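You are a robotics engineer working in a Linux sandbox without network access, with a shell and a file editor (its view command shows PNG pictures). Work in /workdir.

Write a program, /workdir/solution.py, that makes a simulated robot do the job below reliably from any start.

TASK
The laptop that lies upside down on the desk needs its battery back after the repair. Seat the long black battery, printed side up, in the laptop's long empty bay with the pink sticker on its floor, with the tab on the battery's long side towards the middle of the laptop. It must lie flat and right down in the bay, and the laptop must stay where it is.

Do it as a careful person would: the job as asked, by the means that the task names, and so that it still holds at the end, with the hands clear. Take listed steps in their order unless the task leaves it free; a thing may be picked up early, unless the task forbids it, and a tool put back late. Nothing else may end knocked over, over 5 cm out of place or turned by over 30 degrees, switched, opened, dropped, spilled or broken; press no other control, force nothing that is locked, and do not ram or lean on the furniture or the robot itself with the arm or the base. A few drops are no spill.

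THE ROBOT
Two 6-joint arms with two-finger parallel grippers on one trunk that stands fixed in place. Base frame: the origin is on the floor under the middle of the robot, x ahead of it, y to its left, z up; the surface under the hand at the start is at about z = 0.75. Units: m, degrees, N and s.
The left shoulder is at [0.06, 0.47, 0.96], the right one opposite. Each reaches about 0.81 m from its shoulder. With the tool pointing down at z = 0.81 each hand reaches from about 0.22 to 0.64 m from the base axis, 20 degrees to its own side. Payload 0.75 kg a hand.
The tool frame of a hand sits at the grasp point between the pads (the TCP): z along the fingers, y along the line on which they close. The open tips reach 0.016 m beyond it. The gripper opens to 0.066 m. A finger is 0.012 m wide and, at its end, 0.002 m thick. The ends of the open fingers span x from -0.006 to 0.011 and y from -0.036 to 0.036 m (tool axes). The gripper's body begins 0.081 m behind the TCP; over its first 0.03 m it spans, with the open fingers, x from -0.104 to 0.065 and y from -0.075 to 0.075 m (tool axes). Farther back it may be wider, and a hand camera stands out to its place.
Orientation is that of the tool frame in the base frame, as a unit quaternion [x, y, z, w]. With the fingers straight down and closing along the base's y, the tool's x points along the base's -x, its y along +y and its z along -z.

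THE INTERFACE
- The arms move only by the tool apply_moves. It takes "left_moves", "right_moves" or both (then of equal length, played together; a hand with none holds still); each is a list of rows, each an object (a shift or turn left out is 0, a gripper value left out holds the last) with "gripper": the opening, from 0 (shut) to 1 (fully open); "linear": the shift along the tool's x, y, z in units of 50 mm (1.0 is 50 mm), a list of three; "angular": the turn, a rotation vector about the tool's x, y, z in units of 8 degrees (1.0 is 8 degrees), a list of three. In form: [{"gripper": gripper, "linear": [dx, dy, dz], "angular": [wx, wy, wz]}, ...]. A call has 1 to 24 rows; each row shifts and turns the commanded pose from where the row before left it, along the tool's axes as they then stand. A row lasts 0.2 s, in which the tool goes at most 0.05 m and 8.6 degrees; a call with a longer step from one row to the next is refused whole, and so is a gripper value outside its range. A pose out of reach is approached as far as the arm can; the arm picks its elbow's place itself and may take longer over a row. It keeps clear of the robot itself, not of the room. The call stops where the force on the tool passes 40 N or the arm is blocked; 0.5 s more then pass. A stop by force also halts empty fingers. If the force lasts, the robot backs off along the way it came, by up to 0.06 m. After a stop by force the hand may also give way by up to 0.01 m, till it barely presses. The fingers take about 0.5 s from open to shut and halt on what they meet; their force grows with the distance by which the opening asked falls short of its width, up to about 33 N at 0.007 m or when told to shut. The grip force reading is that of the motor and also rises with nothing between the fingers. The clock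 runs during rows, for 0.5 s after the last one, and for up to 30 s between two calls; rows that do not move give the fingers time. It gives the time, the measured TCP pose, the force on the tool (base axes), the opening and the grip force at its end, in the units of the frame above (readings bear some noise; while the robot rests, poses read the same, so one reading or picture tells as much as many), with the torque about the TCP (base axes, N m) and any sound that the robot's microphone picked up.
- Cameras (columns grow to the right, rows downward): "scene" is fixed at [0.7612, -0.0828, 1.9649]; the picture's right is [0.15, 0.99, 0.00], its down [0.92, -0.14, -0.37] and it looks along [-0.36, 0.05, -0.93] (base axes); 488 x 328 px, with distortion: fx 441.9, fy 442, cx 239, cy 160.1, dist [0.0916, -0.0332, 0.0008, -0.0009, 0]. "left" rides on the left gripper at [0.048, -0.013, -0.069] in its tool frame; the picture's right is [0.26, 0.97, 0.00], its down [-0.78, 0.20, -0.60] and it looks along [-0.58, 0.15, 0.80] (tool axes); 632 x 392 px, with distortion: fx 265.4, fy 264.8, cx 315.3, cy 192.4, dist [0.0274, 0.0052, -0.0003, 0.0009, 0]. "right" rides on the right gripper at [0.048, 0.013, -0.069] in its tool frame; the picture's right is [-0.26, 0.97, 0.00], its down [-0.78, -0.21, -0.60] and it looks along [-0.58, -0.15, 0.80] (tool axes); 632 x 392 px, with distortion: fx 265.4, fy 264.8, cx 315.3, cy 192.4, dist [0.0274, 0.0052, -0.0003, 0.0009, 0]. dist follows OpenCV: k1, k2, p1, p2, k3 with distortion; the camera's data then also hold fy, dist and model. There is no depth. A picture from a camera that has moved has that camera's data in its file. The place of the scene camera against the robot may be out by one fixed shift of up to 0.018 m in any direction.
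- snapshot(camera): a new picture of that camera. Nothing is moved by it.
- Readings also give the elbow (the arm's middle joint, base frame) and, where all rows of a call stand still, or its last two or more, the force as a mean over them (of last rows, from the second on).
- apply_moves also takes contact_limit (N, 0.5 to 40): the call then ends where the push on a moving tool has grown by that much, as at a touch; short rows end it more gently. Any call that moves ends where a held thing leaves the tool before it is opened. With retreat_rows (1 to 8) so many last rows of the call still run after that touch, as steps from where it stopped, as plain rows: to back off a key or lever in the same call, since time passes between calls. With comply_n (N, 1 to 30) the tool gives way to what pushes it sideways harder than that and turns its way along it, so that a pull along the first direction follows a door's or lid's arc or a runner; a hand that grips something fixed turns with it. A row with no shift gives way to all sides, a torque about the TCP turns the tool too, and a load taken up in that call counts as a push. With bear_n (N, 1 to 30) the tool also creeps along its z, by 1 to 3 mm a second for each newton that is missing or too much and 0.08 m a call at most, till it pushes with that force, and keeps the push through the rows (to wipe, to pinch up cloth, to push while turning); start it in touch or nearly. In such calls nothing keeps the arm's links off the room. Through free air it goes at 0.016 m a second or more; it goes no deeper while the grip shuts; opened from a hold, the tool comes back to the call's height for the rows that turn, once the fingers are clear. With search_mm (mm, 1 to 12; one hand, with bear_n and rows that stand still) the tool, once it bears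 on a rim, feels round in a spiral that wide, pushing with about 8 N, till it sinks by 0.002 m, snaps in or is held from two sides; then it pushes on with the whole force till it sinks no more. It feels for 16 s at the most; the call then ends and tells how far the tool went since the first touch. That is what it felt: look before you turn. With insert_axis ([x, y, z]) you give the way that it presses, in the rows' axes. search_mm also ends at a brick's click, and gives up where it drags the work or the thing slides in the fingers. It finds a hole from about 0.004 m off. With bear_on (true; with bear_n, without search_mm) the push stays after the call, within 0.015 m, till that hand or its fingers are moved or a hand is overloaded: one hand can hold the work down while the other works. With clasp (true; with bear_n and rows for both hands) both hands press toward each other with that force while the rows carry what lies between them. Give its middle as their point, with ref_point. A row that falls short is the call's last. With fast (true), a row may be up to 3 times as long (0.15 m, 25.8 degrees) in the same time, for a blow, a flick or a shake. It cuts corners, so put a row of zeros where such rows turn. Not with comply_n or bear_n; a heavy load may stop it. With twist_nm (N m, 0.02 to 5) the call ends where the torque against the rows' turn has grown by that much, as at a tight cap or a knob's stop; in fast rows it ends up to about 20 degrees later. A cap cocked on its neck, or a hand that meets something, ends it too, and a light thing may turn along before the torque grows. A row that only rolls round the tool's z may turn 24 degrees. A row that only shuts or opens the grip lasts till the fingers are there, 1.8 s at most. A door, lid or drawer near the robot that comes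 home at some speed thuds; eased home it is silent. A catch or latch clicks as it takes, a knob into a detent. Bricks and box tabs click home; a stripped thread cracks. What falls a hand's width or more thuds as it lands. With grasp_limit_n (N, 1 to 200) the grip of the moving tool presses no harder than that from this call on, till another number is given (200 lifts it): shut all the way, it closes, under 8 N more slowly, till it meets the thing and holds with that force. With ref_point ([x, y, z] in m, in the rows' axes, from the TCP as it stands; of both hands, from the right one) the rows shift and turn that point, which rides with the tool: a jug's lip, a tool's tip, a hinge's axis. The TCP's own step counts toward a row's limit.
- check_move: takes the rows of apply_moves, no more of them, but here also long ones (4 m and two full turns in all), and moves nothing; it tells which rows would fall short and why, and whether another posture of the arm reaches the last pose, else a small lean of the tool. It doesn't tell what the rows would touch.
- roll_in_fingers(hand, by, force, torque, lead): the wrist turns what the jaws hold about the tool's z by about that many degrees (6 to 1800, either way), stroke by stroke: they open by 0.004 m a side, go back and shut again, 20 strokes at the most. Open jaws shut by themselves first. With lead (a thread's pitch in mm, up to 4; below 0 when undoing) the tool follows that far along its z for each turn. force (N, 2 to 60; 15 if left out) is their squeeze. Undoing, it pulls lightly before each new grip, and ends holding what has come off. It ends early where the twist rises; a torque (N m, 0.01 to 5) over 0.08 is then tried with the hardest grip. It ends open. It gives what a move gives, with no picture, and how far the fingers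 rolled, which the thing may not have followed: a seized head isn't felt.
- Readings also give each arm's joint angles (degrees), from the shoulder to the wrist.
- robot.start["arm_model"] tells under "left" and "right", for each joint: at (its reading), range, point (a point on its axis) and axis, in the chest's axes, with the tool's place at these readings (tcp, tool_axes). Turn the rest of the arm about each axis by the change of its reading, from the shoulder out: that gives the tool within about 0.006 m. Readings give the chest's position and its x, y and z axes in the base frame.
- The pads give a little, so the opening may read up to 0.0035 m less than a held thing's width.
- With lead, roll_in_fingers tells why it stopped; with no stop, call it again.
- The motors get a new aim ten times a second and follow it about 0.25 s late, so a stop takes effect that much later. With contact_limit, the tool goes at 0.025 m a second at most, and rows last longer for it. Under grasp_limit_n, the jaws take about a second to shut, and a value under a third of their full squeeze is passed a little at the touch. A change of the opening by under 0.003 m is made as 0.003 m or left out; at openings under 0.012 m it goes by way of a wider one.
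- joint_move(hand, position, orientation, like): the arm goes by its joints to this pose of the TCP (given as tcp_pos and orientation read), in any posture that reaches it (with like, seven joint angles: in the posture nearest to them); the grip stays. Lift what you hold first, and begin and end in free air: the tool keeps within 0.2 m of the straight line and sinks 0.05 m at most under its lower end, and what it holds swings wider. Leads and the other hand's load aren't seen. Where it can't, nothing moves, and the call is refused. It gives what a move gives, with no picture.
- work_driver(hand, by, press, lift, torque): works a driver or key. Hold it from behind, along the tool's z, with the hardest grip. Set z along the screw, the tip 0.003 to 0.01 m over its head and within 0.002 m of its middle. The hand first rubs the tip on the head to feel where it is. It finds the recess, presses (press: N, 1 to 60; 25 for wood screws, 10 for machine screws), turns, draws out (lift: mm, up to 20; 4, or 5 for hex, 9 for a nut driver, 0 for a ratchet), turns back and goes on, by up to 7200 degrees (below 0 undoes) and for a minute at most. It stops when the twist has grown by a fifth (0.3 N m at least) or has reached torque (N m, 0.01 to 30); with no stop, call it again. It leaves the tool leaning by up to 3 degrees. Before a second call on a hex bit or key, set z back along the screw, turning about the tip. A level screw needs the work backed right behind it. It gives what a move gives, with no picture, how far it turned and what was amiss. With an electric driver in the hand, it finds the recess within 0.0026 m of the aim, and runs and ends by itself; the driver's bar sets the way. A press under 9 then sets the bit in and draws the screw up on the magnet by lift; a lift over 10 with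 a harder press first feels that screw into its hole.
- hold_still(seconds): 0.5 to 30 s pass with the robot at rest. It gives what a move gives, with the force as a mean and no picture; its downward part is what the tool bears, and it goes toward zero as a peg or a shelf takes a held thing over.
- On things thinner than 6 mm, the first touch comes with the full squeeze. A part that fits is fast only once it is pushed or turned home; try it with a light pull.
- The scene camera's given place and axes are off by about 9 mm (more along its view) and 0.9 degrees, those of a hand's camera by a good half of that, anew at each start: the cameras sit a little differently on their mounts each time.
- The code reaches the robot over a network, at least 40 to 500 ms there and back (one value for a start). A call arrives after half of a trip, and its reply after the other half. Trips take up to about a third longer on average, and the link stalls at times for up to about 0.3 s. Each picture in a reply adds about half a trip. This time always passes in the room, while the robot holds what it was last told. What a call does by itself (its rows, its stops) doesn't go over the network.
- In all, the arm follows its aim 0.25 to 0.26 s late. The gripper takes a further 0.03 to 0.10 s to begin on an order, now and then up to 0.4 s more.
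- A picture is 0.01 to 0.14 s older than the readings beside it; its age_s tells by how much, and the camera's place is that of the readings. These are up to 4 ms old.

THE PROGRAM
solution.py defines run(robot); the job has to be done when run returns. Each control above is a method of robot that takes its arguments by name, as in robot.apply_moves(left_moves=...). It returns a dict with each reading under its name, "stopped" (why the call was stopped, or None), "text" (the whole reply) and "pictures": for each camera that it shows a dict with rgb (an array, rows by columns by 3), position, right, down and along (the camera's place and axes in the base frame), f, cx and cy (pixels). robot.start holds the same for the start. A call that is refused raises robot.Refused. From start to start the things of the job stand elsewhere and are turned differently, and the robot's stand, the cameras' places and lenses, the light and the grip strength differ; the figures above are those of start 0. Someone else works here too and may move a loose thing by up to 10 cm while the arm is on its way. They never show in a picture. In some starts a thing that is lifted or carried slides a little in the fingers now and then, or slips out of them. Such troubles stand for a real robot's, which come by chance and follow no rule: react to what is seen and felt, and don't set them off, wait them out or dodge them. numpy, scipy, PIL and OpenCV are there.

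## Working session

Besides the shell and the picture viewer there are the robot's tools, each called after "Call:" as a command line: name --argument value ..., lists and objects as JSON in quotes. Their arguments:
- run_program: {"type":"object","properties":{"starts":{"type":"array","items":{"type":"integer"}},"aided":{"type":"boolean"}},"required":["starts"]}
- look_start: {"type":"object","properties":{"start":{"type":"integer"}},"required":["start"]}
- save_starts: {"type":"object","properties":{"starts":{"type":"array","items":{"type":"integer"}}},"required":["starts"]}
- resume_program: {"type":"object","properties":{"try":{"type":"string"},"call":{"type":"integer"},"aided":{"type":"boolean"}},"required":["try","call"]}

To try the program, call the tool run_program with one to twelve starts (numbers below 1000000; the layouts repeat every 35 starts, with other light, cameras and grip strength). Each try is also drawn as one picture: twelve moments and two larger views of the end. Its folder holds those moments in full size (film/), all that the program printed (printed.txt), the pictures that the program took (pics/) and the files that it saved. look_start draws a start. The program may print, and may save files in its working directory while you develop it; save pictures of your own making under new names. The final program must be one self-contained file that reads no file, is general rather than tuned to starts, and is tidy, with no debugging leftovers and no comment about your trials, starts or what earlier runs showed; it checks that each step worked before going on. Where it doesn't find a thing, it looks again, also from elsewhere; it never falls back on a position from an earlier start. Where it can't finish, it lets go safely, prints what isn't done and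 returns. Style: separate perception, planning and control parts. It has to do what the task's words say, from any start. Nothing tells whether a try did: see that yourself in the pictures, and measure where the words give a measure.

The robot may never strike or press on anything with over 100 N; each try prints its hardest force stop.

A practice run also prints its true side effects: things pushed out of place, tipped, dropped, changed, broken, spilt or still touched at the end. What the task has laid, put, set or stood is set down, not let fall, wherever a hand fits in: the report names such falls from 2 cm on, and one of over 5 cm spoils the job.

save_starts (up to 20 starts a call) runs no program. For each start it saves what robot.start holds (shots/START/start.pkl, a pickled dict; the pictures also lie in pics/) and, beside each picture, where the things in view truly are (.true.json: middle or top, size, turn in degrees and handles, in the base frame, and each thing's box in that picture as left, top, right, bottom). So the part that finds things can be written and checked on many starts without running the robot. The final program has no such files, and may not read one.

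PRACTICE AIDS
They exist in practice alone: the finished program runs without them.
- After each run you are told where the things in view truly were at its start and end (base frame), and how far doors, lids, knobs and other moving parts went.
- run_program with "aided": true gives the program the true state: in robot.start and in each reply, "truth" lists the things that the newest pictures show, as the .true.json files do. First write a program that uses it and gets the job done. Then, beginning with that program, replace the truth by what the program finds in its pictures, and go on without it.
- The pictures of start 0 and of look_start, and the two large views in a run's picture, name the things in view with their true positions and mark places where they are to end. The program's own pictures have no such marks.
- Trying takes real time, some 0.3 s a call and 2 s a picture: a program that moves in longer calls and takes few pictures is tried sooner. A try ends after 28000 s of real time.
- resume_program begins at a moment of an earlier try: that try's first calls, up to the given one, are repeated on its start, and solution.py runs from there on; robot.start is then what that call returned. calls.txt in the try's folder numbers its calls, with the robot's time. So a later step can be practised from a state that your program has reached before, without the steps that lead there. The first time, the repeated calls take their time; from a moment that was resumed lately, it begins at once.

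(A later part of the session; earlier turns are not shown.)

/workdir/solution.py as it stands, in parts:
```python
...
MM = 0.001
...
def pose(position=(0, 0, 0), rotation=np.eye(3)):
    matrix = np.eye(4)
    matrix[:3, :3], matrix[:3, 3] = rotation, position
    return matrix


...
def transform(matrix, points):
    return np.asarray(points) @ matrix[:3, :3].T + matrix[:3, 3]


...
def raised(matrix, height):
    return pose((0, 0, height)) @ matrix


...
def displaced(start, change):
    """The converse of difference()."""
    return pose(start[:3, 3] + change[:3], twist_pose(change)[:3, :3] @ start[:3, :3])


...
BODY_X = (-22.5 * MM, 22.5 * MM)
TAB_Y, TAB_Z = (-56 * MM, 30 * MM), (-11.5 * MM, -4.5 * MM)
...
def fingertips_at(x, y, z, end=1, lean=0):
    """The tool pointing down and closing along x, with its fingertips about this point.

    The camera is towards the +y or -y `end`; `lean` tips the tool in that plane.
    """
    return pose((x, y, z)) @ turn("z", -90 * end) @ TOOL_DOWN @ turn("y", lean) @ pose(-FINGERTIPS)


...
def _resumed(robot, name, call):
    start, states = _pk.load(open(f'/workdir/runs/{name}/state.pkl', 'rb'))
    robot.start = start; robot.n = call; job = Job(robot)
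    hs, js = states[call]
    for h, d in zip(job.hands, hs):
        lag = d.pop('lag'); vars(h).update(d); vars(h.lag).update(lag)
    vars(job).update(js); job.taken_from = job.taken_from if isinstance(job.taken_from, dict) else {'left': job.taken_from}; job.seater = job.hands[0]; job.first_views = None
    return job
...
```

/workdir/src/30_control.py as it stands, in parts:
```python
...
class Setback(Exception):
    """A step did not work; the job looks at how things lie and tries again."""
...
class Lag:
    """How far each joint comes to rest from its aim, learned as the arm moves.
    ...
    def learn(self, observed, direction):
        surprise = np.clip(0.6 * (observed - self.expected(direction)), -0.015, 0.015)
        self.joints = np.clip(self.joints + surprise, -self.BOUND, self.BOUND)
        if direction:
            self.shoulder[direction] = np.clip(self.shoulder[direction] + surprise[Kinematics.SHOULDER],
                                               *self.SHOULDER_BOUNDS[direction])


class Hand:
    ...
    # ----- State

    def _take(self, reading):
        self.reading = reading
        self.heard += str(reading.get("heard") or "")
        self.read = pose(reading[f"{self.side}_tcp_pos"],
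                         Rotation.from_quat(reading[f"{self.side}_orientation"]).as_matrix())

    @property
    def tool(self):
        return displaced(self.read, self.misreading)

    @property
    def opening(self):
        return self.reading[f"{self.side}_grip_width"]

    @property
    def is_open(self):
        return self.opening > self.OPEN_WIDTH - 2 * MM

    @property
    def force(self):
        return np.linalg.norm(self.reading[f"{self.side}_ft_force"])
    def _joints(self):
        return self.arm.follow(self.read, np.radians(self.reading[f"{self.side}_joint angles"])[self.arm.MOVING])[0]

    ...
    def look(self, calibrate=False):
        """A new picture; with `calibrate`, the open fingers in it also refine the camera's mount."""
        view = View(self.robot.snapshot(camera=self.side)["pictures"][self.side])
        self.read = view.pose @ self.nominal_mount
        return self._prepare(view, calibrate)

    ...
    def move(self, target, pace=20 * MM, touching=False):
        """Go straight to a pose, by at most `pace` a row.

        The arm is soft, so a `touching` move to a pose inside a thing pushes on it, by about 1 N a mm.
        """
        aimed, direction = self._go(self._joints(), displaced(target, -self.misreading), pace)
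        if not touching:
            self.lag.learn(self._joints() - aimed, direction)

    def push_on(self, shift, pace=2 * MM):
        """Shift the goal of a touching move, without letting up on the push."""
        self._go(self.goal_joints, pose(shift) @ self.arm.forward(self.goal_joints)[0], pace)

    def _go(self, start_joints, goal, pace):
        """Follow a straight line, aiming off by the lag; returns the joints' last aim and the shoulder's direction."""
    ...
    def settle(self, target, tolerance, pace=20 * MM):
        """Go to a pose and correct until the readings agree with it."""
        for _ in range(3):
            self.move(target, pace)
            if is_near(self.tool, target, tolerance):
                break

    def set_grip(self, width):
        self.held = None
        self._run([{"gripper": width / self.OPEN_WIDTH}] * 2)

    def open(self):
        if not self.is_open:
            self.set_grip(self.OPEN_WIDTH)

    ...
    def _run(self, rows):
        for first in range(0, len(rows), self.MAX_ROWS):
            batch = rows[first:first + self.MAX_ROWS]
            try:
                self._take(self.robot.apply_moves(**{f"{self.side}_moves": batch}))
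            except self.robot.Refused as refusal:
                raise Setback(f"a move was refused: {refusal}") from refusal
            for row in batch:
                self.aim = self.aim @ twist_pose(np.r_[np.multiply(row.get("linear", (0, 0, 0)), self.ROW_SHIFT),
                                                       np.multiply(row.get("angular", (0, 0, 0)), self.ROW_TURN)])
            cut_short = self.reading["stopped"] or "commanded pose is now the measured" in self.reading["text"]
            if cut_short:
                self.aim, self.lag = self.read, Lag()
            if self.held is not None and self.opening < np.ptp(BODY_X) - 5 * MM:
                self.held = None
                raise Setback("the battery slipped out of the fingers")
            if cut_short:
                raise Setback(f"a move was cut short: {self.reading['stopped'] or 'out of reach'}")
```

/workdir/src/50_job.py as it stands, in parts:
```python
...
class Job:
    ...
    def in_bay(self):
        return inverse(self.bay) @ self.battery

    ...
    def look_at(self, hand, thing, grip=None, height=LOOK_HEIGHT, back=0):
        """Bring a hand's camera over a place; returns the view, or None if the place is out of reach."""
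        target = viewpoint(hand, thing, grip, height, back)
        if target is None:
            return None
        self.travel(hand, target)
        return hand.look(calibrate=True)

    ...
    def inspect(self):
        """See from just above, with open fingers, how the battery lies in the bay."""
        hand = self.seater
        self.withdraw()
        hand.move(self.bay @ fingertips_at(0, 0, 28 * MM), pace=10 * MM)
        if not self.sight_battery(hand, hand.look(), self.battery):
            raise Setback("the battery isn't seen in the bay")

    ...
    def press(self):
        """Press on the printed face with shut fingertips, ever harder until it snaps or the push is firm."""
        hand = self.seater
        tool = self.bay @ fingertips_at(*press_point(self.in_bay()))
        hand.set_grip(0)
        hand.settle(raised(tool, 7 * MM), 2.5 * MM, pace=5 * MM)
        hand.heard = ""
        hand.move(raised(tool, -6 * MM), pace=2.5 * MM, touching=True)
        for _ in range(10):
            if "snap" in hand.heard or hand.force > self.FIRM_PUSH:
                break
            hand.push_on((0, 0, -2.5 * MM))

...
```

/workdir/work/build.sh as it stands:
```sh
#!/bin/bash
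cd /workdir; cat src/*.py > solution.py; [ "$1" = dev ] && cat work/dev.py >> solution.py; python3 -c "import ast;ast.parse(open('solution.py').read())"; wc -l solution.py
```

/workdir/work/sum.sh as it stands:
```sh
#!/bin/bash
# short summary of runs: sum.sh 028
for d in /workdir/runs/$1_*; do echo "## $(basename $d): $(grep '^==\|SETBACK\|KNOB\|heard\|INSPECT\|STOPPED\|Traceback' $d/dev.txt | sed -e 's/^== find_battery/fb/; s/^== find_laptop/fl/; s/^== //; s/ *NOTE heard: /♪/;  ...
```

Call:
run_program --starts '[36,37,102]' --aided true

```text
start 36: the program ran to its end; ended at 584 s after 238 calls; force stops 0; side effects: none; picture: runs/032_start36/film.png
truly, at the start (base frame, m): laptop battery middle [0.462, -0.143, 0.759], turned -124.0 degrees; battery bay top [0.38, 0.128, 0.766], turned -90.0 degrees; case screw middle [0.356, 0.011, 0.777], turned -90.0 degrees; memory clip on the battery side middle [0.43, 0.17, 0.777], slid to 0.0 (shut 0.0, open 0.004); battery lock slider middle [0.411, 0.225, 0.777], slid to 0.0 (shut 0.0, open 0.006); blue memory module middle [0.465, 0.16, 0.775], turned -90.0 degrees; laptop middle [0.47, 0.168, 0.771], turned -90.0 degrees; laptop lid middle [0.47, 0.167, 0.754], turned to -0.0 degrees (shut 0.0, open 130.0); white antenna wire middle [0.524, 0.162, 0.782]; black antenna wire middle [0.528, 0.165, 0.782]; cross head screwdriver middle [0.474, -0.35, 0.758], turned -90.0 degrees; usb charger middle [0.654, -0.238, 0.764], turned 124.0 degrees; white usb plug middle [0.692, -0.213, 0.764], turned 124.0 degrees
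truly, at the end (base frame, m): laptop battery middle [0.382, 0.112, 0.792], turned -92.0 degrees; battery bay top [0.38, 0.127, 0.766], turned -90.0 degrees; cross head screwdriver middle [0.474, -0.35, 0.758], turned -90.0 degrees; battery lock slider middle [0.411, 0.225, 0.777], slid to -0.0 (shut 0.0, open 0.006); brown notebook cover middle [0.586, -0.435, 0.765], turned to -0.0 degrees (shut 0.0, open 180.0); brown notebook middle [0.586, -0.435, 0.761], turned -78.0 degrees; memory clip on the battery side middle [0.43, 0.17, 0.777], slid to 0.0 (shut 0.0, open 0.004); laptop middle [0.47, 0.167, 0.771], turned -90.0 degrees; blue memory module middle [0.465, 0.159, 0.775], turned -90.0 degrees; laptop lid middle [0.47, 0.167, 0.754], turned to -0.0 degrees (shut 0.0, open 130.0); white antenna wire middle [0.524, 0.162, 0.782]; black antenna wire middle [0.528, 0.165, 0.782]; green notebook cover middle [0.639, -0.485, 0.757], turned to -0.0 degrees (shut 0.0, open 180.0); green notebook middle [0.639, -0.485, 0.753], turned -94.0 degrees
truly, parts that move: memory clip on the battery side slides from 0 (shut) to 4 (open) mm: 0 at the start, 0 to 0 on the way, 0 at the end; battery lock slider slides from 0 (shut) to 6 (open) mm: 0 at the start, 0 to 6 on the way, -0 at the end; laptop lid turns from 0 (shut) to 130 (open) degrees: -0 at the start, -0 to -0 on the way, -0 at the end; brown notebook cover turns from 0 (shut) to 180 (open) degrees: -0 at the start, -0 to -0 on the way, -0 at the end; green notebook cover turns from 0 (shut) to 180 (open) degrees: -0 at the start, -0 to -0 on the way, -0 at the end; memory clip on the disk side slides from 0 (shut) to 4 (open) mm: 0 at the start, 0 to 0 on the way, 0 at the end
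Setback: the battery went out of sight.
Setback: laid on purpose.
Setback: dropped on purpose.
Setback: there is no room for the fingers beside the battery.
Setback: there is no room for the fingers beside the battery.
Setback: there is no room for the fingers beside the battery.
Setback: there is no room for the fingers beside the battery.
Setback: there is no room for the fingers beside the battery.
Setback: there is no room for the fingers beside the battery.
Setback: there is no room for the fingers beside the battery.
Setback: there is no room for the fingers beside the battery.

start 37: the program ran to its end; ended at 630 s after 255 calls; force stops 0; side effects: none; picture: runs/032_start37/film.png
truly, at the start (base frame, m): laptop battery middle [0.433, -0.12, 0.759], turned 23.0 degrees; battery bay top [0.48, 0.128, 0.766], turned -90.0 degrees; battery lock slider middle [0.511, 0.225, 0.777], slid to 0.0 (shut 0.0, open 0.006); memory clip on the battery side middle [0.53, 0.17, 0.777], slid to 0.0 (shut 0.0, open 0.004); blue memory module middle [0.565, 0.16, 0.775], turned -90.0 degrees; laptop middle [0.57, 0.168, 0.771], turned -90.0 degrees; laptop lid middle [0.57, 0.167, 0.754], turned to -0.0 degrees (shut 0.0, open 130.0); cross head screwdriver middle [0.574, -0.35, 0.758], turned -90.0 degrees; white antenna wire middle [0.624, 0.162, 0.782]; black antenna wire middle [0.628, 0.165, 0.782]; usb charger middle [0.754, -0.238, 0.764], turned 124.0 degrees; white usb plug middle [0.792, -0.213, 0.764], turned 124.0 degrees
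truly, at the end (base frame, m): laptop battery middle [0.482, 0.119, 0.792], turned -92.0 degrees; battery bay top [0.48, 0.127, 0.766], turned -90.0 degrees; battery lock slider middle [0.511, 0.225, 0.777], slid to -0.0 (shut 0.0, open 0.006); cross head screwdriver middle [0.574, -0.35, 0.758], turned -90.0 degrees; memory clip on the battery side middle [0.53, 0.17, 0.777], slid to 0.0 (shut 0.0, open 0.004); laptop middle [0.57, 0.167, 0.771], turned -90.0 degrees; blue memory module middle [0.565, 0.159, 0.775], turned -90.0 degrees; brown notebook cover middle [0.686, -0.435, 0.765], turned to -0.0 degrees (shut 0.0, open 180.0); brown notebook middle [0.686, -0.435, 0.761], turned -78.0 degrees; laptop lid middle [0.57, 0.167, 0.754], turned to -0.0 degrees (shut 0.0, open 130.0)
truly, parts that move: battery lock slider slides from 0 (shut) to 6 (open) mm: 0 at the start, 0 to 6 on the way, -0 at the end; memory clip on the battery side slides from 0 (shut) to 4 (open) mm: 0 at the start, 0 to 0 on the way, 0 at the end; laptop lid turns from 0 (shut) to 130 (open) degrees: -0 at the start, -0 to -0 on the way, -0 at the end; brown notebook cover turns from 0 (shut) to 180 (open) degrees: -0 at the start, -0 to -0 on the way, -0 at the end; memory clip on the disk side slides from 0 (shut) to 4 (open) mm: 0 at the start, 0 to 0 on the way, 0 at the end; green notebook cover turns from 0 (shut) to 180 (open) degrees: -0 at the start, -0 to -0 on the way, -0 at the end
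Setback: the battery went out of sight.
Setback: laid on purpose.
Setback: dropped on purpose.
Setback: there is no room for the fingers beside the battery.
Setback: there is no room for the fingers beside the battery.
Setback: there is no room for the fingers beside the battery.
Setback: there is no room for the fingers beside the battery.
Setback: there is no room for the fingers beside the battery.
Setback: there is no room for the fingers beside the battery.
Setback: there is no room for the fingers beside the battery.
Setback: there is no room for the fingers beside the battery.

start 102: the program ran to its end; ended at 957 s after 693 calls; force stops 1, the hardest at 40 N; side effects: none; picture: runs/032_start102/film.png
truly, at the start (base frame, m): laptop battery middle [0.42, -0.183, 0.759], turned -162.0 degrees; battery bay top [0.48, 0.128, 0.766], turned -90.0 degrees; battery lock slider middle [0.511, 0.225, 0.777], slid to 0.0 (shut 0.0, open 0.006); memory clip on the battery side middle [0.53, 0.17, 0.777], slid to 0.0 (shut 0.0, open 0.004); blue memory module middle [0.565, 0.16, 0.775], turned -90.0 degrees; laptop middle [0.57, 0.168, 0.771], turned -90.0 degrees; laptop lid middle [0.57, 0.167, 0.754], turned to -0.0 degrees (shut 0.0, open 130.0); white antenna wire middle [0.624, 0.162, 0.782]; black antenna wire middle [0.628, 0.165, 0.782]; cross head screwdriver middle [0.574, -0.35, 0.758], turned -90.0 degrees
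truly, at the end (base frame, m): laptop battery middle [0.485, 0.129, 0.783], turned -90.0 degrees; battery bay top [0.48, 0.127, 0.766], turned -90.0 degrees; battery lock slider middle [0.51, 0.225, 0.777], slid to 0.0 (shut 0.0, open 0.006); cross head screwdriver middle [0.574, -0.35, 0.758], turned -90.0 degrees; memory clip on the battery side middle [0.529, 0.17, 0.777], slid to 0.0 (shut 0.0, open 0.004); laptop middle [0.569, 0.167, 0.771], turned -90.0 degrees; blue memory module middle [0.564, 0.159, 0.775], turned -90.0 degrees; brown notebook cover middle [0.686, -0.435, 0.765], turned to -0.0 degrees (shut 0.0, open 180.0); brown notebook middle [0.686, -0.435, 0.761], turned -78.0 degrees; laptop lid middle [0.569, 0.167, 0.754], turned to -0.0 degrees (shut 0.0, open 130.0); memory clip on the disk side middle [0.599, 0.17, 0.777], slid to 0.0 (shut 0.0, open 0.004)
truly, parts that move: battery lock slider slides from 0 (shut) to 6 (open) mm: 0 at the start, 0 to 6 on the way, 0 at the end; memory clip on the battery side slides from 0 (shut) to 4 (open) mm: 0 at the start, 0 to 0 on the way, 0 at the end; laptop lid turns from 0 (shut) to 130 (open) degrees: -0 at the start, -0 to -0 on the way, -0 at the end; brown notebook cover turns from 0 (shut) to 180 (open) degrees: -0 at the start, -0 to -0 on the way, -0 at the end; memory clip on the disk side slides from 0 (shut) to 4 (open) mm: 0 at the start, 0 to 0 on the way, 0 at the end; green notebook cover turns from 0 (shut) to 180 (open) degrees: -0 at the start, -0 to -0 on the way, -0 at the end
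Setback: the battery went out of sight.
Setback: laid on purpose.
Setback: a move was cut short: stopped in row 1 (left hand): the force on the tool passed its limit at 40 N (the readings are from after the stop); the commanded pose is now the measured one.
Setback: dropped on purpose.
Setback: dropped on purpose.
Setback: dropped on purpose.
Setback: the battery doesn't go right down.
Setback: the battery doesn't go right down.
Setback: the battery doesn't go right down.
Setback: the battery doesn't go right down.
Setback: the battery doesn't go right down.
Setback: the lock's knob isn't seen.
Setback: the lock's knob isn't seen.
Setback: the lock's knob isn't seen.
```

```bash
cd /workdir
work/sum.sh 032 | cut -c1-2500; grep -v "fit B\|fit L" runs/032_start36/dev.txt | awk '/== DROP/{f=1} f' | head -50 | cut -c1-200
```

```text
## 032_start102: fl slide_lock K-0.3 ♪click K5.8 fb LIES [ -55.7 -312.1 -13. 0. 0. -71.5] relay choose_spot pick_up !! SETBACK the battery went out of sight recover fb LIES [ -13.7 -403.3 -13. 0. 0. -68.4] relay pick_up lay_down fb LIES [-101.3 -132.9 -13. 0. -0. -0.5] pick_up hook_in LAY ('lay', -84, -59, 2) [-83. -59.6 -12.6 -0.6 -0.4 1.8] !! SETBACK laid on purpose recover fb LIES [-84.2 -59. -13. -0. 0. 2.1] pick_up hook_in  STOPPED stopped in row 1 (left hand): the force on the tool passed its limit at 40 N (the readings are from after the stop); the commanded pose is now the measured one !! SETBACK a move was cut short: stopped in row 1 (left hand): the force on the tool passed its limit at 40 N (the readings are from after the stop); the commanded pose is now the measured one recover lay_down fb LIES [-87.9 -62. -13. 0. -0. 1.8] pick_up hook_in DROP (-5, 9, 4) [-3.1 7.3 35.9 -0.6 -0.3 4.3] !! SETBACK dropped on purpose recover fb LIES [-3.1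 7.3 18.8 -0.3 -0.1 4. ] pick_up hook_in DROP (1, -4, -18) [ 1.9 -6.8 36.7 -0.6 -0.3 -18.2] !! SETBACK dropped on purpose recover fb LIES [ 1.8 -6.5 20. -0.8 -0. -18.2] pick_up hook_in DROP (8, 0, 0) [ 7.6 -0.1 31.5 0.3 -0.2 0.3] !! SETBACK dropped on purpose recover fb LIES [ 0.2 0.7 9.1 -0.4 -27.2 0.1] push_home I[ 0.2 0.6 9.4 -0.3 -27.4 0.1] nudge I[ -3. 1.2 8.6 -0.1 -24.1 -0. ] nudge I[ -3. 1.3 8.5 -0.1 -24.1 -0. ] nudge I[ -3.1 1.5 8.9 -0.3 -24. 0. ] press I[ -1.7 -1.6 8.4 0.1 -25.2 -0. ] nudge I[ -2.8 -0.3 8.6 -0.1 -24.4 -0. ] nudge I[ -3. -0.2 8.4 -0. -24.4 -0. ] nudge I[ -2.5 0.6 8.7 -0.2 -24.8 -0.1] nudge !! SETBACK the battery doesn't go right down recover fb LIES [ -2.8 1.5 8.6 -0.4 -24.3 0. ] push_home I[ -3. 1.5 8.7 -0.3 -24.4 -0.1] nudge I[ -3. 1.4 8.4 -0. -24.1 0. ] nudge I[ -2.7 1.4 8.5 0. -24.5 0. ] nudge I[ -3. 1.4 8.5 -0.1 -24.3 -0. ] press I[ -1.7 -1.6 8.6 -0.1 -25.4 -0. ] nudge I[ -3.1 -1. 8.7 -0.1 -24.2 0. ] nudge I[ -3.1 -0.8 8.8 -0.4 -24.2 0. ] nudge I[ -3. -0.1 8.9 -0.3 -24.1 0.1] nudge !! SETBACK the battery doesn't go right down recover fb LIES [ -3. 1.5 8.8 -0.4 -24. 0. ] push_home I[ -3.2 1.5 9.4 -0.3 -23.9 0.1] nudge I[ -3.1 1.4 8.5 -0. -24.1 -0. ] nudge I[ -2.4 1.4 8.7 -0.1 -24.9 0. ] nudge I[ -2.1 1.4 8.8 -0.1 -25. 0.1] press I[ -0.5 -1.6 9.3 0. -26.5 0. ] nudge I[ -3.1 1. 9.3 -0.4 -24. 0.1] nudge I[ -2.8 1.4 9.4 -0.3 -24.1 0.1] nudge I[ -2.8 1.3 9. -0.3 -24.3 0. ] nudge !! SETBACK the battery doesn't go right down recover fb LIES [ -3. 1.5 8.8 -0.4 -24.2 0. ] push_home I[ -3. 1.4 9
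## 032_start36: fl slide_lock K-0.3 ♪click K5.8 fb LIES [ 90.5 -263.6 -13. -0. -0. -32.1] relay choose_spot pick_up lay_down fb LIES [-105.9 -136.2 -13. 0. 0. -3.4] pick_up !! SETBACK the battery went out of sight recover fb LIES [-97. -77.1 -13. 0. -0. -3.7] pick_up hook_in LAY ('lay', -84, -18, 1) [-83.8 -16. -13.3 0.1 0.1 1.1] !! SETBACK laid on purpose recover fb LIES [-85.2 -15.1 -13. -0. -0. 1. ] pick_up hook_in DROP (5, -16, 1) [ 4.6 -16.2 30.8 0.7 -0.1 1.2] !! SETBACK dropped on purpose recover fb LIES [ -2.4 -13.8 17.6 -5.3 -22.9 1.3] relay pull fb LIES [ -5.9 -13.3 21.4 -9.4 -21.3 -1. ] pick_up !! SETBACK there is no room for the fingers beside the battery recover fb LIES [ -4.1 -13.5 18. -5.6 -25.1 0.6] relay pull fb LIES [ -6.2 -12.9 20.9 -8.4 -21.3 -1. ] pick_up !! SETBACK there is no room for the fingers beside the battery recover fb LIES [ -4.5 -13.2 17.8 -5.8 -24.6 0.3] relay pull fb LIES [ -6.8 -12.8 20. -5.8 -22.4 -0.7] pick_up !! SETBACK there is no room for the fingers beside the battery recover fb LIES [ -5.4 -13.3 17.9 -5.6 -26.4 -0.1] relay pull fb LIES [ -6.3 -13.5 19.6 -5.8 -21.3 -0.6] pick_up !! SETBACK there is no room for the fingers beside the battery recover fb LIES [ -5. -13.8 17.7 -5.7 -24.2 -0.1] relay pull fb LIES [ -8.1 -13.5 20.3 -9.4 -20.7 -2.6] pick_up !! SETBACK there is no room for the fingers beside the battery recover fb LIES [ -6.7 -13.5 17.3 -5.6 -24.2 -1.2] relay pull fb LIES [ -8.3 -13.8 20.8 -9.9 -20.7 -2.7] pick_up !! SETBACK there is no room for the fingers beside the battery recover fb LIES [ -6.6 -14. 17. -5.6 -24. -1.2] relay pull fb LIES [ -7.9 -14. 19.8 -9.4 -20.7 -2.8] pick_up !! SETBACK there is no room for the fingers beside the battery recover fb LIES [ -6.7 -13.9 17.4 -5.8 -24. -1.2] relay pull fb LIES [ -8. -13.9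 20.2 -9. -21.2 -2.4] pick_up !! SETBACK there is no room for the fingers beside the battery recover slide_lock K5.8 ♪click K-0.5  | Setback: there is no room for the fingers beside the battery.
## 032_start37: fl slide_lock K-0.3 ♪click K5.8 fb LIES [ -50.9 -257.6 -13. 0. -0. 107.4] relay choose_spot pick_up !! SETBACK the battery went out of sight recover fb LIES [ -68.7 -354.7 -13. -0. -0. 117.9] relay pick_up lay_down fb LIES [-105.5 -115. -13. 0. 0. 5.6] pick_up hook_in LAY ('lay', -84, 12, 0) [-83.4 12.4 -12.7 -0.2 -0.3 0.1] !! SETBACK laid on purpose recover fb LIES [-83.4 12.4 -13. -0. -0. 0. ] pick_up hook_in DROP (-2, -8, -2) [-0. -9. 30.9 0.3 0.2 -2.2] !! SETBACK dropped on purpose recover fb LIES [ -6.5 -7.3 17.8 -5.7 -23.8 -1.4] relay pull fb LIES [ -7.5 -7.2 18.7 -7.7 -21.4 -2.4] relay pick_up !! SETBACK there is no room for the fingers beside the battery recover fb LIES [ -6.6 -7.3 17.8 -5.1 -24.8 -1.2] relay pull fb LIES [ -7.2 -7.1 18.3 -4.7 -21. -1.2] relay pull fb LIES [ -7.8 -7. 19.4 -9.2 -21.1 -2.7] pick_up !! SETBACK there is no room for the fingers beside the battery recover fb LIES [ -6.6 -7.2 17.9 -5.4 -24.2 -1. ] relay pull fb LIES [ -7.7 -7.1 19.3 -7.8 -21.3 -2.2] pick_up !! SETBACK there is no room for the fingers beside the battery recover fb LIES [ -6.7 -7.1 17.5 -5.6 -24.1 -1.1] relay pull fb LIES [ -7.9 -7.1 19.4 -7.9 -21.5 -2.3] pick_up !! SETBACK there is no room for the fingers beside the battery recover fb LIES [ -6.6 -7.3 17.8 -5.1 -24.3 -1.1] relay pull fb LIES [ -7.3 -7.2 18.3 -4.5 -21. -1.1] relay pull fb LIES [ -8. -7.2 19.5 -7.8 -20.8 -2.4] pick_up !! SETBACK there is no room for the fingers beside the battery recover fb LIES [ -6.6 -7.5 17.6 -5.5 -24.2 -1. ] relay pull fb LIES [ -7.4 -7.4 18.7 -8.1 -21.7 -2.2] relay pick_up !! SETBACK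 there is no room for the fingers beside the battery recover fb LIES [ -6.7 -7.4 17.4 -5.5 -24.5 -1. ] relay pull fb LIES [ -7.6 -7.3 18.8 -6.5 -20.9 -1.7] relay pick_up !! SETBACK there is no room for the fingers beside the battery recover fb LIES [ -6.6 -7.5 17.5 -5.6 -24.4 -1. ] relay pull fb LIES [ -7.4 -7.4 18.7 -8.2 -21.8 -2.3] relay pick_up !! SETBACK there is no room for the fingers beside the battery recover slide_lock K6.0 ♪click K0.0  | Setback: there is no room for the fingers beside the battery.
== DROP (5, -16, 1) [  4.6 -16.2  30.8   0.7  -0.1   1.2]
 #105 grip 66 0.066 0.1
!! SETBACK dropped on purpose
== recover
 #106 l to [390.8 112.  860. ] miss [-0.6  0.1 -2.4  0.1  0.2 -0.1] F [-1.5, 1.3, -8.9] lag [-0.9  1.6] [-0.   0.5 -0.2  0.1 -0.1] t 203.2 tips [  8.7 -15.6  60.5]
== find_battery
 #107 l to [392.1 156.1 926.5] miss [ 2.5 -4.7  5.8 -0.6 -0.7 -0.2] F [15.4, -15.1, 0.0] lag [-0.9  1.6] [ 0.1 -0.2 -0.2  0.2 -0.1] t 204.7
   truth [('battery', [0.386, 0.113, 0.792], -90.0, 23), ('laptop', [0.47, 0.167, 0.771], -90.0, 0)]
   BAY True [380.6 131.3 781. ] -2.2
 #108 bat True [377.6 117.5 798.6] -2.0 23.5 misread [-1.6 -0.1 -2.3] mount [-5.1  3.  -2.1]
== LIES [ -2.4 -13.8  17.6  -5.3 -22.9   1.3]
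== relay
== pull
 #109 l to [380.3 119.9 864.8] miss [ 1.7  1.8 -2.7  0.   0.2  0.2] F [-0.2, 0.8, 4.4] lag [-0.7  1.6] [-0.1 -0.2 -0.1  0.1 -0.2] t 217.5
 #110 grip 0 0.0 20.9
 #111 l to [380.3 119.9 824.8] miss [ 1.3  0.2  1.7 -0.3  0.   0.4] F [3.6, -3.6, 5.7] lag [-0.8  1.6] [-0.2 -0.2  0.   0.2 -0.1] t 220.8 tips [ -1.1 -13.7  29.4]
 #112 l to [380.3 119.9 804.8] miss [ 5.3 -0.9 11.7 -0.6 -0.9  0.2] F [1.6, 2.9, 15.3] lag [-0.8  1.6] [-0.2 -0.2  0.   0.2 -0.1] t 223.2 tips [  3.2 -14.8  19.4]
 #114 push_on [9.7, -12.3, -6.1] [-115.7   17.9    9.6]
 #115 l to [268.2 156.2 860. ] miss [-1.8  3.1 -0.6  0.2  0.1  0. ] F [-1.6, 2.2, -9.7] lag [-0.8  1.3] [-0.2  0.2 -0.   0.1 -0.1] t 231.6
 #116 grip 66 0.066 0.0
== find_battery
 #117 l to [270.4 195.  913.3] miss [ 1.2 -3.2  3.5 -0.7 -0.8 -0.1] F [8.9, -12.7, -1.3] lag [-0.8  1.1] [-0.1  0.  -0.1 -0.2  0. ] t 237.8
   truth [('battery', [0.385, 0.113, 0.793], -91.0, 26), ('laptop', [0.47, 0.167, 0.771], -90.0, 0)]
   BAY True [378.7 127.4 781. ] -2.0
 #118 bat True [372.3 114.3 802.4] -4.7 23.3 misread [ 0.1 -0.2 -1.7] mount [-5.1  3.  -2.1]
== LIES [ -5.9 -13.3  21.4  -9.4 -21.3  -1. ]
== pick_up
 #119 l to [379.1 129.5 897.1] miss [-4.2  2.2 -4.4  0.4  0.7 -0.2] F [-13.1, 13.1, -1.1] lag [-0.8  1.1] [-0.   0.6  0.  -0.3 -0.1] t 245.2
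   truth [('battery', [0.385, 0.113, 0.793], -91.0, 26), ('laptop', [0.47, 0.167, 0.771], -90.0, 0)]
   BAY True [381.3 130.8 781. ] -2.1
 #120 bat True [376.6 117.4 799. ] -2.7 25.8 misread [-1.2 -0.1 -2.2] mount [-5.1  3.  -2.1]
!! SETBACK there is no room for the fingers beside the battery
== recover
== find_battery
 #121 l to [384.  157.8 913.7] miss [ 3.3 -4.7  0.8 -0.3 -0.4  0. ] F [14.4, -13.7, -1.4] lag [-0.8  1.5] [ 0.1 -0.1 -0.  -0.2  0. ] t 247.9
   truth [('battery', [0.385, 0.113, 0.793], -91.0, 26), ('laptop', [0.47, 0.167, 0.771], -90.0, 0)]
   BAY True [379.8 131.  781. ] -2.1
 #122 bat True [375.2 117.7 799. ] -2.7 25.7 misread [-1.6 -0.2 -2.2] mount [-5.1  3.  -2.1]
== LIES [ -4.1 -13.5  18.   -5.6 -25.1   0.6]
== relay
== pull
 #123 l to [377.9 120.1 865.2] miss [-1.9  6.3 -2.5  0.8  0.9 -0.2] F [-11.0, 13.2, 1.3] lag [-0.9  1.5] [-0.2  0.3  0.   0.2 -0.3] t 260.9
 #124 grip 0 0.0 20.4
 #125 l to [377.9 120.1 825.2] miss [ 2.8 -1.8  3.7 -0.2 -0.2  0. ] F [3.6, -2.4, 5.1] lag [-0.8  1.5] [-0.2 -0.2  0.   0.5 -0.4] t 264.2 tips [ -1.2 -15.2  31.7]
 #126 l to [377.9 120.1 825.2] miss [ 2.1 -1.   1.2 -0.2 -0.2  0.2] F [8.8, -8.6, 0.9] lag [-0.8  1.5] [-0.3 -0.4  0.   0.5 -0.3] t 265.3 tips [ -1.9 -14.4  29.2]
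 #127 l to [377.9 120.1 805.2] miss [ 6.8 -1.6 11.  -0.8 -1.5  0.3] F [8.3, -3.9, 18.6] lag [-0.8  1.5] [-0.3 -0.4  0.   0.5 -0.3] t 267.7 tips [  3.2 -15.   19. ]
 #129 push_on [9.6, -12.6, -5.3] [-117.2   19.3    9. ]
 #130 l to [265.9 157.  860. ] miss [-2.5  3.6 -3.1  0.2  0.2  0. ] F [-1.7, 2.2, -9.6] lag [-0.8  1.4] [-0.3  0.2  0.1  0.1 -0.4] t 276.1
 #131 grip 66 0.066 0.2
== find_battery
```

```bash
cd /workdir; grep -v "fit B\|fit L" runs/032_start102/dev.txt | grep -B14 -A14 STOPPED | cut -c1-200; grep -n "== push_home" -A3 runs/032_start102/dev.txt | head -8 | cut -c1-200; grep -n "DROP\|== hook_in" -A1 runs/032_start102/dev.txt | cut -c1-160
```

```text
   truth [('battery', [0.396, 0.068, 0.759], -88.0, 0), ('laptop', [0.57, 0.167, 0.771], -90.0, 0)]
 #99 bat True [394.3  72.9 768. ] 0.1 0.0 misread [-1.3 -3.1 -0.6] mount [ 2.4 -1.8 -5.4]
 #100 grip 0 0.0559 32.9
 #101 l to [399.4  68.7 818.3] miss [-0.7  1.9 -3.  -0.1 -0.1  0. ] F [6.0, -7.2, -11.5] lag [-0.8  2. ] [ 0.   0.3 -0.3 -0.4  0.2] t 175.5
   truth [('battery', [0.395, 0.071, 0.802], -88.0, 0), ('laptop', [0.57, 0.167, 0.771], -90.0, 0)]
 #102 held [ 1.1  0.2  0.8 -0.   0.3 -0.3] 0.0559
== hook_in
 #103 l to [393.6  67.4 818.6] miss [ 0.6  0.8  0.7 -0.1  0.2  0.6] F [6.2, -7.7, -10.4] lag [-0.8  2. ] [-0.1  0.3 -0.2 -0.4  0.4] t 178.4
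 #104 l to [484.1 121.8 818.6] miss [-3.2 -0.1 -2.1 -0.   0.5 -0.6] F [-22.2, 18.5, -0.9] lag [-0.8  2. ] [-0.   0.7  0.  -0.4  0.1] t 180.1
 #105 l to [488.7 123.8 818.6] miss [-0.9  0.2 -1.7  0.1  0.4 -0.6] F [-9.8, 6.6, 0.1] lag [-0.7  2. ] [-0.   0.6  0.2 -0.2 -0.3] t 182.5
 #106 l to [500.1 107.8 818.6] miss [ 0.8  1.5 -0.7  0.2  0.2  0. ] F [-27.1, 22.1, -1.6] lag [-0.5  2. ] [-0.1  0.3  0.1  0.  -0.4] t 183.9
   truth [('battery', [0.498, 0.11, 0.804], -87.0, 0), ('laptop', [0.57, 0.167, 0.771], -90.0, 0)]
 #107 held [ 1.1  0.2  0.8  0.   0.3 -0.3] 0.0559
   BAY True [483.8 131.3 781. ] -1.4 ENTRY [ 11.4 -17.5  12.5   0.2 -10.2   3. ] [22.4 16.3 13.2 14.9]
   STOPPED stopped in row 1 (left hand): the force on the tool passed its limit at 40 N (the readings are from after the stop); the commanded pose is now the measured one
   NOTE stops so far: 1, the hardest at 40 N
   NOTE stopped in row 1 (left hand): the force on the tool passed its limit at 40 N (the readings are from after the stop); the commanded pose is now the measured one
!! SETBACK a move was cut short: stopped in row 1 (left hand): the force on the tool passed its limit at 40 N (the readings are from after the stop); the commanded pose is now the measured one
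== recover
   NOTE stops so far: 1, the hardest at 40 N
 #109 l to [499.5 109.  818.6] miss [-0.5  0.2 -1.5  0.2 -0.1 -0.1] F [5.6, -5.0, -4.9] lag [-0.6  1.8] [ 0.1  0.2 -0.1 -0.2  0. ] t 186.8
== lay_down
   NOTE stops so far: 1, the hardest at 40 N
 #110 l to [494.2 106.9 818.6] miss [ 1.5  0.4 -0.5 -0.1 -0.2  0.5] F [17.3, -14.8, -9.0] lag [-0.6  1.9] [-0.   0.1 -0.2 -0.3  0.3] t 189.4
   NOTE stops so far: 1, the hardest at 40 N
 #111 l to [394.9  65.3 818.6] miss [ 0.2  0.2  2.1  0.2 -0.2 -0.2] F [19.8, -22.3, -8.4] lag [-0.6  1.8] [ 0.   0.  -0.3 -0.1  0.3] t 191.3
   NOTE stops so far: 1, the hardest at 40 N
 #112 l to [399.6  67.5 818.6] miss [-1.3 -0.5  2.  -0.1 -0.  -0.7] F [1.7, -4.3, 2.0] lag [-0.8  1.8] [ 0.1  0.2 -0.3 -0.1 -0.1] t 193.7
   truth [('battery', [0.394, 0.067, 0.806], -89.0, 1), ('laptop', [0.57, 0.167, 0.771], -90.0, 0)]
610:== push_home
611-   NOTE stops so far: 1, the hardest at 40 N
612- #197 l to [482.  127.2 825.2] miss [ 1.2  3.1  0.8 -0.1  0.4 -0.3] F [-1.3, 2.7, 5.2] lag [-1.2  1.5] [-0.   0.6 -0.  -0.4 -0.2] t 315.2 tips [ 1.1  3.1 28.8]
613-   truth [('battery', [0.49, 0.128, 0.784], -90.0, 27), ('laptop', [0.57, 0.167, 0.771], -90.0, 0)]
--
839:== push_home
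840-   NOTE stops so far: 1, the hardest at 40 N
841- #280 l to [481.6 127.3 825.2] miss [-3.   4.3  0.6  0.4  0.4 -0.4] F [-19.3, 15.3, 1.8] lag [-1.2  1. ] [ 0.   1.5 -0.  -1.2 -0.1] t 428.9 tips [-3.1  4.4 28.7]
196:== hook_in
197- #75 l to [398.7  69.4 815.4] miss [ 0.5 -3.   3.5 -0.3 -0.  -0. ] F [17.7, -23.0, -8.0] lag [-0.2  2.2] [ 0.  -0.1 -0.1  0.1  0.2] t 143.8
--
266:== hook_in
267- #103 l to [393.6  67.4 818.6] miss [ 0.6  0.8  0.7 -0.1  0.2  0.6] F [6.2, -7.7, -10.4] lag [-0.8  2. ] [-0.1  0.3 -0.2 -0.4  0.4] t 178.4
--
357:== hook_in
358-   NOTE stops so far: 1, the hardest at 40 N
--
378:== DROP (-5, 9, 4) [-3.1  7.3 35.9 -0.6 -0.3  4.3]
379-   NOTE stops so far: 1, the hardest at 40 N
--
460:== hook_in
461-   NOTE stops so far: 1, the hardest at 40 N
--
477:== DROP (1, -4, -18) [  1.9  -6.8  36.7  -0.6  -0.3 -18.2]
478-   NOTE stops so far: 1, the hardest at 40 N
--
562:== hook_in
563-   NOTE stops so far: 1, the hardest at 40 N
--
579:== DROP (8, 0, 0) [ 7.6 -0.1 31.5  0.3 -0.2  0.3]
580-   NOTE stops so far: 1, the hardest at 40 N
```

```bash
cd /workdir
python3 - <<'E'
p='src/30_control.py'; s=open(p).read()
old=s[s.index('        aimed, direction = self._go(self._joints(), displaced'):s.index('    def push_on(')]
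new='''        for slowing in (1, 2, 4):       # at full stretch, the joints' friction alone can stop a move
            aimed, direction = self._go(self._joints(), displaced(target, -self.misreading), pace / slowing)
            if touching:
                return
            if not self.stopped:
                return self.lag.learn(self._joints() - aimed, direction)
        raise Setback(f"the {self.side} arm is blocked")

'''
s=s.replace(old,new)
old=s[s.index('            cut_short = self.reading["stopped"]'):]
new='''            if self.stopped:
                self.aim, self.lag = self.read, Lag()
            if self.held is not None and self.opening < np.ptp(BODY_X) - 5 * MM:
                self.held = None
                raise Setback("the battery slipped out of the fingers")
            if self.stopped:
                return


'''
s=s.replace(old,new)
s=s.replace('''    @property
    def force(self):''','''    @property
    def stopped(self):
        """Whether the last move was cut short."""
        return bool(self.reading.get("stopped")) or "commanded pose is now the measured" in self.reading.get("text", "")

    @property
    def force(self):''')
s=s.replace('''        if not self.is_open:
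            self.set_grip(self.OPEN_WIDTH)''','''        for _ in range(2):
            if not self.is_open:
                self.set_grip(self.OPEN_WIDTH)''')
open(p,'w').write(s)
p='src/50_job.py'; s=open(p).read()
s=s.replace('''            if "snap" in hand.heard or hand.force > self.FIRM_PUSH:''','''            if "snap" in hand.heard or hand.force > self.FIRM_PUSH or hand.stopped:''')
open(p,'w').write(s)
E
tail -c 600 src/30_control.py; grep -n "stopped" -r runs/032_start102/dev.txt | head -3
cat > work/exp16.py <<'E'
def experiment(r):
    job=_resumed(r,RUN,CALL); hand=job.seater
    job.inspect(); B=job.in_bay()
    P=transform(B,(0.029,0,TAB_Z[1])); n=B[:3,2]
    tool=job.bay@fingertips_at(*P); n=job.bay[:3,:3]@n
    hand.set_grip(0)
    hand.settle(raised(tool,7*MM),1.5*MM,pace=5*MM)
    hand.look()
    hand.move(pose(-4*MM*n)@tool,pace=2.5*MM,touching=True)
    for _ in range(8):
        hand.look()
        if hand.tool[2,3]<tool[2,3]-7*MM or hand.force>33: break
        hand.push_on(-2.5*MM*n)
    job.inspect()
E
work/build.sh dev; (echo "RUN,CALL='032_start102',197"; cat work/exp16.py) >> solution.py
```

```text
l}") from refusal
            for row in batch:
                self.aim = self.aim @ twist_pose(np.r_[np.multiply(row.get("linear", (0, 0, 0)), self.ROW_SHIFT),
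                                                       np.multiply(row.get("angular", (0, 0, 0)), self.ROW_TURN)])
            if self.stopped:
                self.aim, self.lag = self.read, Lag()
            if self.held is not None and self.opening < np.ptp(BODY_X) - 5 * MM:
                self.held = None
                raise Setback("the battery slipped out of the fingers")
            if self.stopped:
                return


276:   STOPPED stopped in row 1 (left hand): the force on the tool passed its limit at 40 N (the readings are from after the stop); the commanded pose is now the measured one
278:   NOTE stopped in row 1 (left hand): the force on the tool passed its limit at 40 N (the readings are from after the stop); the commanded pose is now the measured one
279:!! SETBACK a move was cut short: stopped in row 1 (left hand): the force on the tool passed its limit at 40 N (the readings are from after the stop); the commanded pose is now the measured one
1666 solution.py
```

Call:
resume_program --try "032_start102" --call 197 --aided true

```text
start 102: the program ran to its end; ended at 337 s after 25 calls; force stops 1, the hardest at 40 N; side effects: battery latch was changed; picture: runs/033_start102/film.png
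truly, at the start (base frame, m): laptop battery middle [0.42, -0.183, 0.759], turned -162.0 degrees; battery bay top [0.48, 0.128, 0.766], turned -90.0 degrees; battery lock slider middle [0.511, 0.225, 0.777], slid to 0.0 (shut 0.0, open 0.006); memory clip on the battery side middle [0.53, 0.17, 0.777], slid to 0.0 (shut 0.0, open 0.004); blue memory module middle [0.565, 0.16, 0.775], turned -90.0 degrees; laptop middle [0.57, 0.168, 0.771], turned -90.0 degrees; laptop lid middle [0.57, 0.167, 0.754], turned to -0.0 degrees (shut 0.0, open 130.0); white antenna wire middle [0.624, 0.162, 0.782]; black antenna wire middle [0.628, 0.165, 0.782]; cross head screwdriver middle [0.574, -0.35, 0.758], turned -90.0 degrees
truly, at the end (base frame, m): laptop battery middle [0.489, 0.128, 0.784], turned -90.0 degrees; battery bay top [0.48, 0.127, 0.766], turned -90.0 degrees; memory clip on the battery side middle [0.53, 0.17, 0.777], slid to 0.0 (shut 0.0, open 0.004); blue memory module middle [0.565, 0.159, 0.775], turned -90.0 degrees; battery lock slider middle [0.517, 0.225, 0.777], slid to 0.006 (shut 0.0, open 0.006); laptop lid middle [0.57, 0.167, 0.754], turned to -0.0 degrees (shut 0.0, open 130.0); laptop middle [0.57, 0.167, 0.771], turned -90.0 degrees; memory clip on the disk side middle [0.6, 0.17, 0.777], slid to 0.0 (shut 0.0, open 0.004); white antenna wire middle [0.624, 0.162, 0.782]; black antenna wire middle [0.628, 0.165, 0.782]; crumpled tissue middle [0.817, 0.065, 0.76]; cross head screwdriver middle [0.574, -0.35, 0.758], turned -90.0 degrees; brown notebook cover middle [0.686, -0.435, 0.765], turned to -0.0 degrees (shut 0.0, open 180.0); brown notebook middle [0.686, -0.435, 0.761], turned -78.0 degrees; green memory module middle [0.907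, 0.099, 0.752], turned -45.0 degrees; hard disk middle [0.917, 0.139, 0.757], turned -99.0 degrees
truly, parts that move: battery lock slider slides from 0 (shut) to 6 (open) mm: 0 at the start, 0 to 6 on the way, 6 at the end; memory clip on the battery side slides from 0 (shut) to 4 (open) mm: 0 at the start, 0 to 0 on the way, 0 at the end; laptop lid turns from 0 (shut) to 130 (open) degrees: -0 at the start, -0 to -0 on the way, -0 at the end; brown notebook cover turns from 0 (shut) to 180 (open) degrees: -0 at the start, -0 to -0 on the way, -0 at the end; green notebook cover turns from 0 (shut) to 180 (open) degrees: -0 at the start, -0 to -0 on the way, -0 at the end; memory clip on the disk side slides from 0 (shut) to 4 (open) mm: 0 at the start, 0 to 0 on the way, 0 at the end
```

```bash
cd /workdir; grep -v "fit B\|fit L\|stops so far" runs/033_start102/dev.txt | cut -c1-220
```

```text
 #198 l to [482.  127.2 825.2] miss [ 0.   2.  -1.  -0.1  0.4  0.1] F [-7.8, 6.7, 3.1] lag [-1.2  1.5] [-0.2  0.7  0.1 -0.4 -0.3] t 316.4 tips [-0.1  2.  27. ]
   truth [('battery', [0.49, 0.128, 0.784], -90.0, 27), ('laptop', [0.57, 0.167, 0.771], -90.0, 0)]
   BAY True [483.  131.1 781. ] -1.6
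 #199 bat True [483.1 131.7 790.3] -1.6 27.3 misread [-0.7 -3.  -0.8] mount [ 2.4 -1.8 -5.4]
   INSPECT [  0.1   0.6   9.3  -0.  -27.3   0. ] [-17.  -17.1   3.6   3.6]
 #200 grip 0 0.0 25.4
 #201 l to [510.8 127.3 822.8] miss [-3.6 -1.7 -3.6  0.5  0.3  0.1] F [-25.8, 19.4, -0.1] lag [-1.   1.5] [ 0.   0.8  0.1 -0.4  0. ] t 321.8 tips [24.3 -1.1 22. ]
 #202 l to [510.8 127.3 822.8] miss [-0.8  0.2 -2.5  0.2  0.2  0.1] F [-1.2, 0.8, -8.9] lag [-1.   1.7] [ 0.1  0.8  0.  -0.3  0.1] t 322.8 tips [27.   0.8 23. ]
 #203 l to [510.8 127.3 822.8] miss [-0.1  0.1  0.2  0.1  0.2  0.1] F [-3.2, 3.4, -9.4] lag [-1.   1.8] [ 0.1  0.6  0.  -0.1  0.2] t 323.6 tips [27.8  0.7 25.7]
   truth [('battery', [0.49, 0.128, 0.784], -90.0, 27), ('laptop', [0.57, 0.167, 0.771], -90.0, 0)]
 #205 l to [512.7 127.3 812.2] miss [ 0.3 -1.   3.9 -0.1 -0.3 -0. ] F [-7.7, 5.8, 6.9] lag [-1.   1.8] [ 0.1  0.6  0.  -0.1  0.2] t 325.4 tips [30.2 -0.4 18.9]
   truth [('battery', [0.49, 0.128, 0.785], -90.0, 24), ('laptop', [0.57, 0.167, 0.771], -90.0, 0)]
 #207 push_on [-22.2, 16.5, 5.6] [31.2 -0.2 17. ]
   truth [('battery', [0.488, 0.128, 0.786], -89.0, 16), ('laptop', [0.57, 0.167, 0.771], -90.0, 0)]
 #209 push_on [-21.0, 16.3, 6.9] [33.2 -0.1 15.8]
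   truth [('battery', [0.489, 0.128, 0.788], -89.0, 9), ('laptop', [0.57, 0.167, 0.771], -90.0, 0)]
 #211 push_on [-21.0, 14.7, 7.2] [35.1 -0.  14.3]
   truth [('battery', [0.49, 0.128, 0.79], -89.0, 2), ('laptop', [0.57, 0.167, 0.771], -90.0, 0)]
 #213 push_on [-21.6, 16.5, 7.6] [36.8 -0.2 13.3]
   truth [('battery', [0.491, 0.128, 0.792], -89.0, 5), ('laptop', [0.57, 0.167, 0.771], -90.0, 0)]
 #215 push_on [-19.6, 14.9, 8.9] [38.2 -0.2 12.3]
   truth [('battery', [0.493, 0.128, 0.793], -89.0, 11), ('laptop', [0.57, 0.167, 0.771], -90.0, 0)]
 #217 push_on [-24.3, 18.2, 9.2] [39.7 -0.3 10.3]
   truth [('battery', [0.494, 0.128, 0.796], -90.0, 21), ('laptop', [0.57, 0.167, 0.771], -90.0, 0)]
 #219 l to [522.4 125.3 821.2] miss [ 0.1  0.4 -1.3  0.   0.1  0. ] F [1.8, -2.2, -8.0] lag [-1.   1.9] [ 0.1  0.6  0.  -0.1  0.2] t 333.3 tips [39.9 -0.9 22.7]
 #220 grip 66 0.0661 0.0
 #221 l to [482.9 127.5 825.2] miss [ 3.5 -0.   4.8 -0.4 -0.9 -0.2] F [24.4, -19.8, -3.5] lag [-1.   1.6] [-0.   0.6 -0.1 -0.4  0. ] t 337.3 tips [ 3.8 -0.1 32.8]
   truth [('battery', [0.489, 0.128, 0.784], -90.0, 27), ('laptop', [0.57, 0.167, 0.771], -90.0, 0)]
   BAY True [482.7 131.1 781. ] -1.5
 #222 bat True [482.2 131.2 790.1] -1.5 26.6 misread [ 0.2 -2.9 -0.8] mount [ 2.4 -1.8 -5.4]
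   INSPECT [ -0.5   0.1   9.1  -0.  -26.6   0. ] [-17.  -17.1   3.1   3. ]
```

```bash
cd /workdir; cat > work/exp16.py <<'E'
def experiment(r):
    job=_resumed(r,RUN,CALL); hand=job.seater
    job.inspect(); B=job.in_bay()
    P=transform(B,(0.029,0,TAB_Z[1])); n=B[:3,2]
    tool=job.bay@fingertips_at(*P); n=job.bay[:3,:3]@n
    hand.set_grip(0)
    hand.settle(raised(tool,7*MM),1.5*MM,pace=5*MM)
    hand.move(pose(-10*MM*n)@tool,pace=2.5*MM,touching=True)
    for _ in range(6):
        hand.look()
        hand.push_on(job.bay[:3,:3]@(-2.5*MM,0,-1*MM))
    hand.look()
    job.inspect()
E
work/build.sh dev; (echo "RUN,CALL='032_start102',197"; cat work/exp16.py) >> solution.py
```

```text
1666 solution.py
```

Call:
resume_program --try "032_start102" --call 197 --aided true

```text
start 102: the program ran to its end; ended at 338 s after 24 calls; force stops 0; side effects: battery latch was changed; picture: runs/034_start102/film.png
truly, at the start (base frame, m): laptop battery middle [0.42, -0.183, 0.759], turned -162.0 degrees; battery bay top [0.48, 0.128, 0.766], turned -90.0 degrees; battery lock slider middle [0.511, 0.225, 0.777], slid to 0.0 (shut 0.0, open 0.006); memory clip on the battery side middle [0.53, 0.17, 0.777], slid to 0.0 (shut 0.0, open 0.004); blue memory module middle [0.565, 0.16, 0.775], turned -90.0 degrees; laptop middle [0.57, 0.168, 0.771], turned -90.0 degrees; laptop lid middle [0.57, 0.167, 0.754], turned to -0.0 degrees (shut 0.0, open 130.0); white antenna wire middle [0.624, 0.162, 0.782]; black antenna wire middle [0.628, 0.165, 0.782]; cross head screwdriver middle [0.574, -0.35, 0.758], turned -90.0 degrees
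truly, at the end (base frame, m): laptop battery middle [0.486, 0.127, 0.783], turned -90.0 degrees; battery bay top [0.48, 0.127, 0.766], turned -90.0 degrees; memory clip on the battery side middle [0.53, 0.17, 0.777], slid to 0.0 (shut 0.0, open 0.004); blue memory module middle [0.565, 0.159, 0.775], turned -90.0 degrees; battery lock slider middle [0.517, 0.225, 0.777], slid to 0.006 (shut 0.0, open 0.006); laptop lid middle [0.57, 0.167, 0.754], turned to -0.0 degrees (shut 0.0, open 130.0); laptop middle [0.57, 0.167, 0.771], turned -90.0 degrees; memory clip on the disk side middle [0.6, 0.17, 0.777], slid to 0.0 (shut 0.0, open 0.004); white antenna wire middle [0.624, 0.162, 0.782]; black antenna wire middle [0.628, 0.165, 0.782]; crumpled tissue middle [0.817, 0.065, 0.76]; cross head screwdriver middle [0.574, -0.35, 0.758], turned -90.0 degrees; brown notebook cover middle [0.686, -0.435, 0.765], turned to -0.0 degrees (shut 0.0, open 180.0); brown notebook middle [0.686, -0.435, 0.761], turned -78.0 degrees; green memory module middle [0.907, 0.099, 0.752], turned -45.0 degrees; hard disk middle [0.917, 0.139, 0.757], turned -99.0 degrees
truly, parts that move: battery lock slider slides from 0 (shut) to 6 (open) mm: 0 at the start, 0 to 6 on the way, 6 at the end; memory clip on the battery side slides from 0 (shut) to 4 (open) mm: 0 at the start, 0 to 0 on the way, 0 at the end; laptop lid turns from 0 (shut) to 130 (open) degrees: -0 at the start, -0 to -0 on the way, -0 at the end; memory clip on the disk side slides from 0 (shut) to 4 (open) mm: 0 at the start, 0 to 0 on the way, 0 at the end; brown notebook cover turns from 0 (shut) to 180 (open) degrees: -0 at the start, -0 to -0 on the way, -0 at the end
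```

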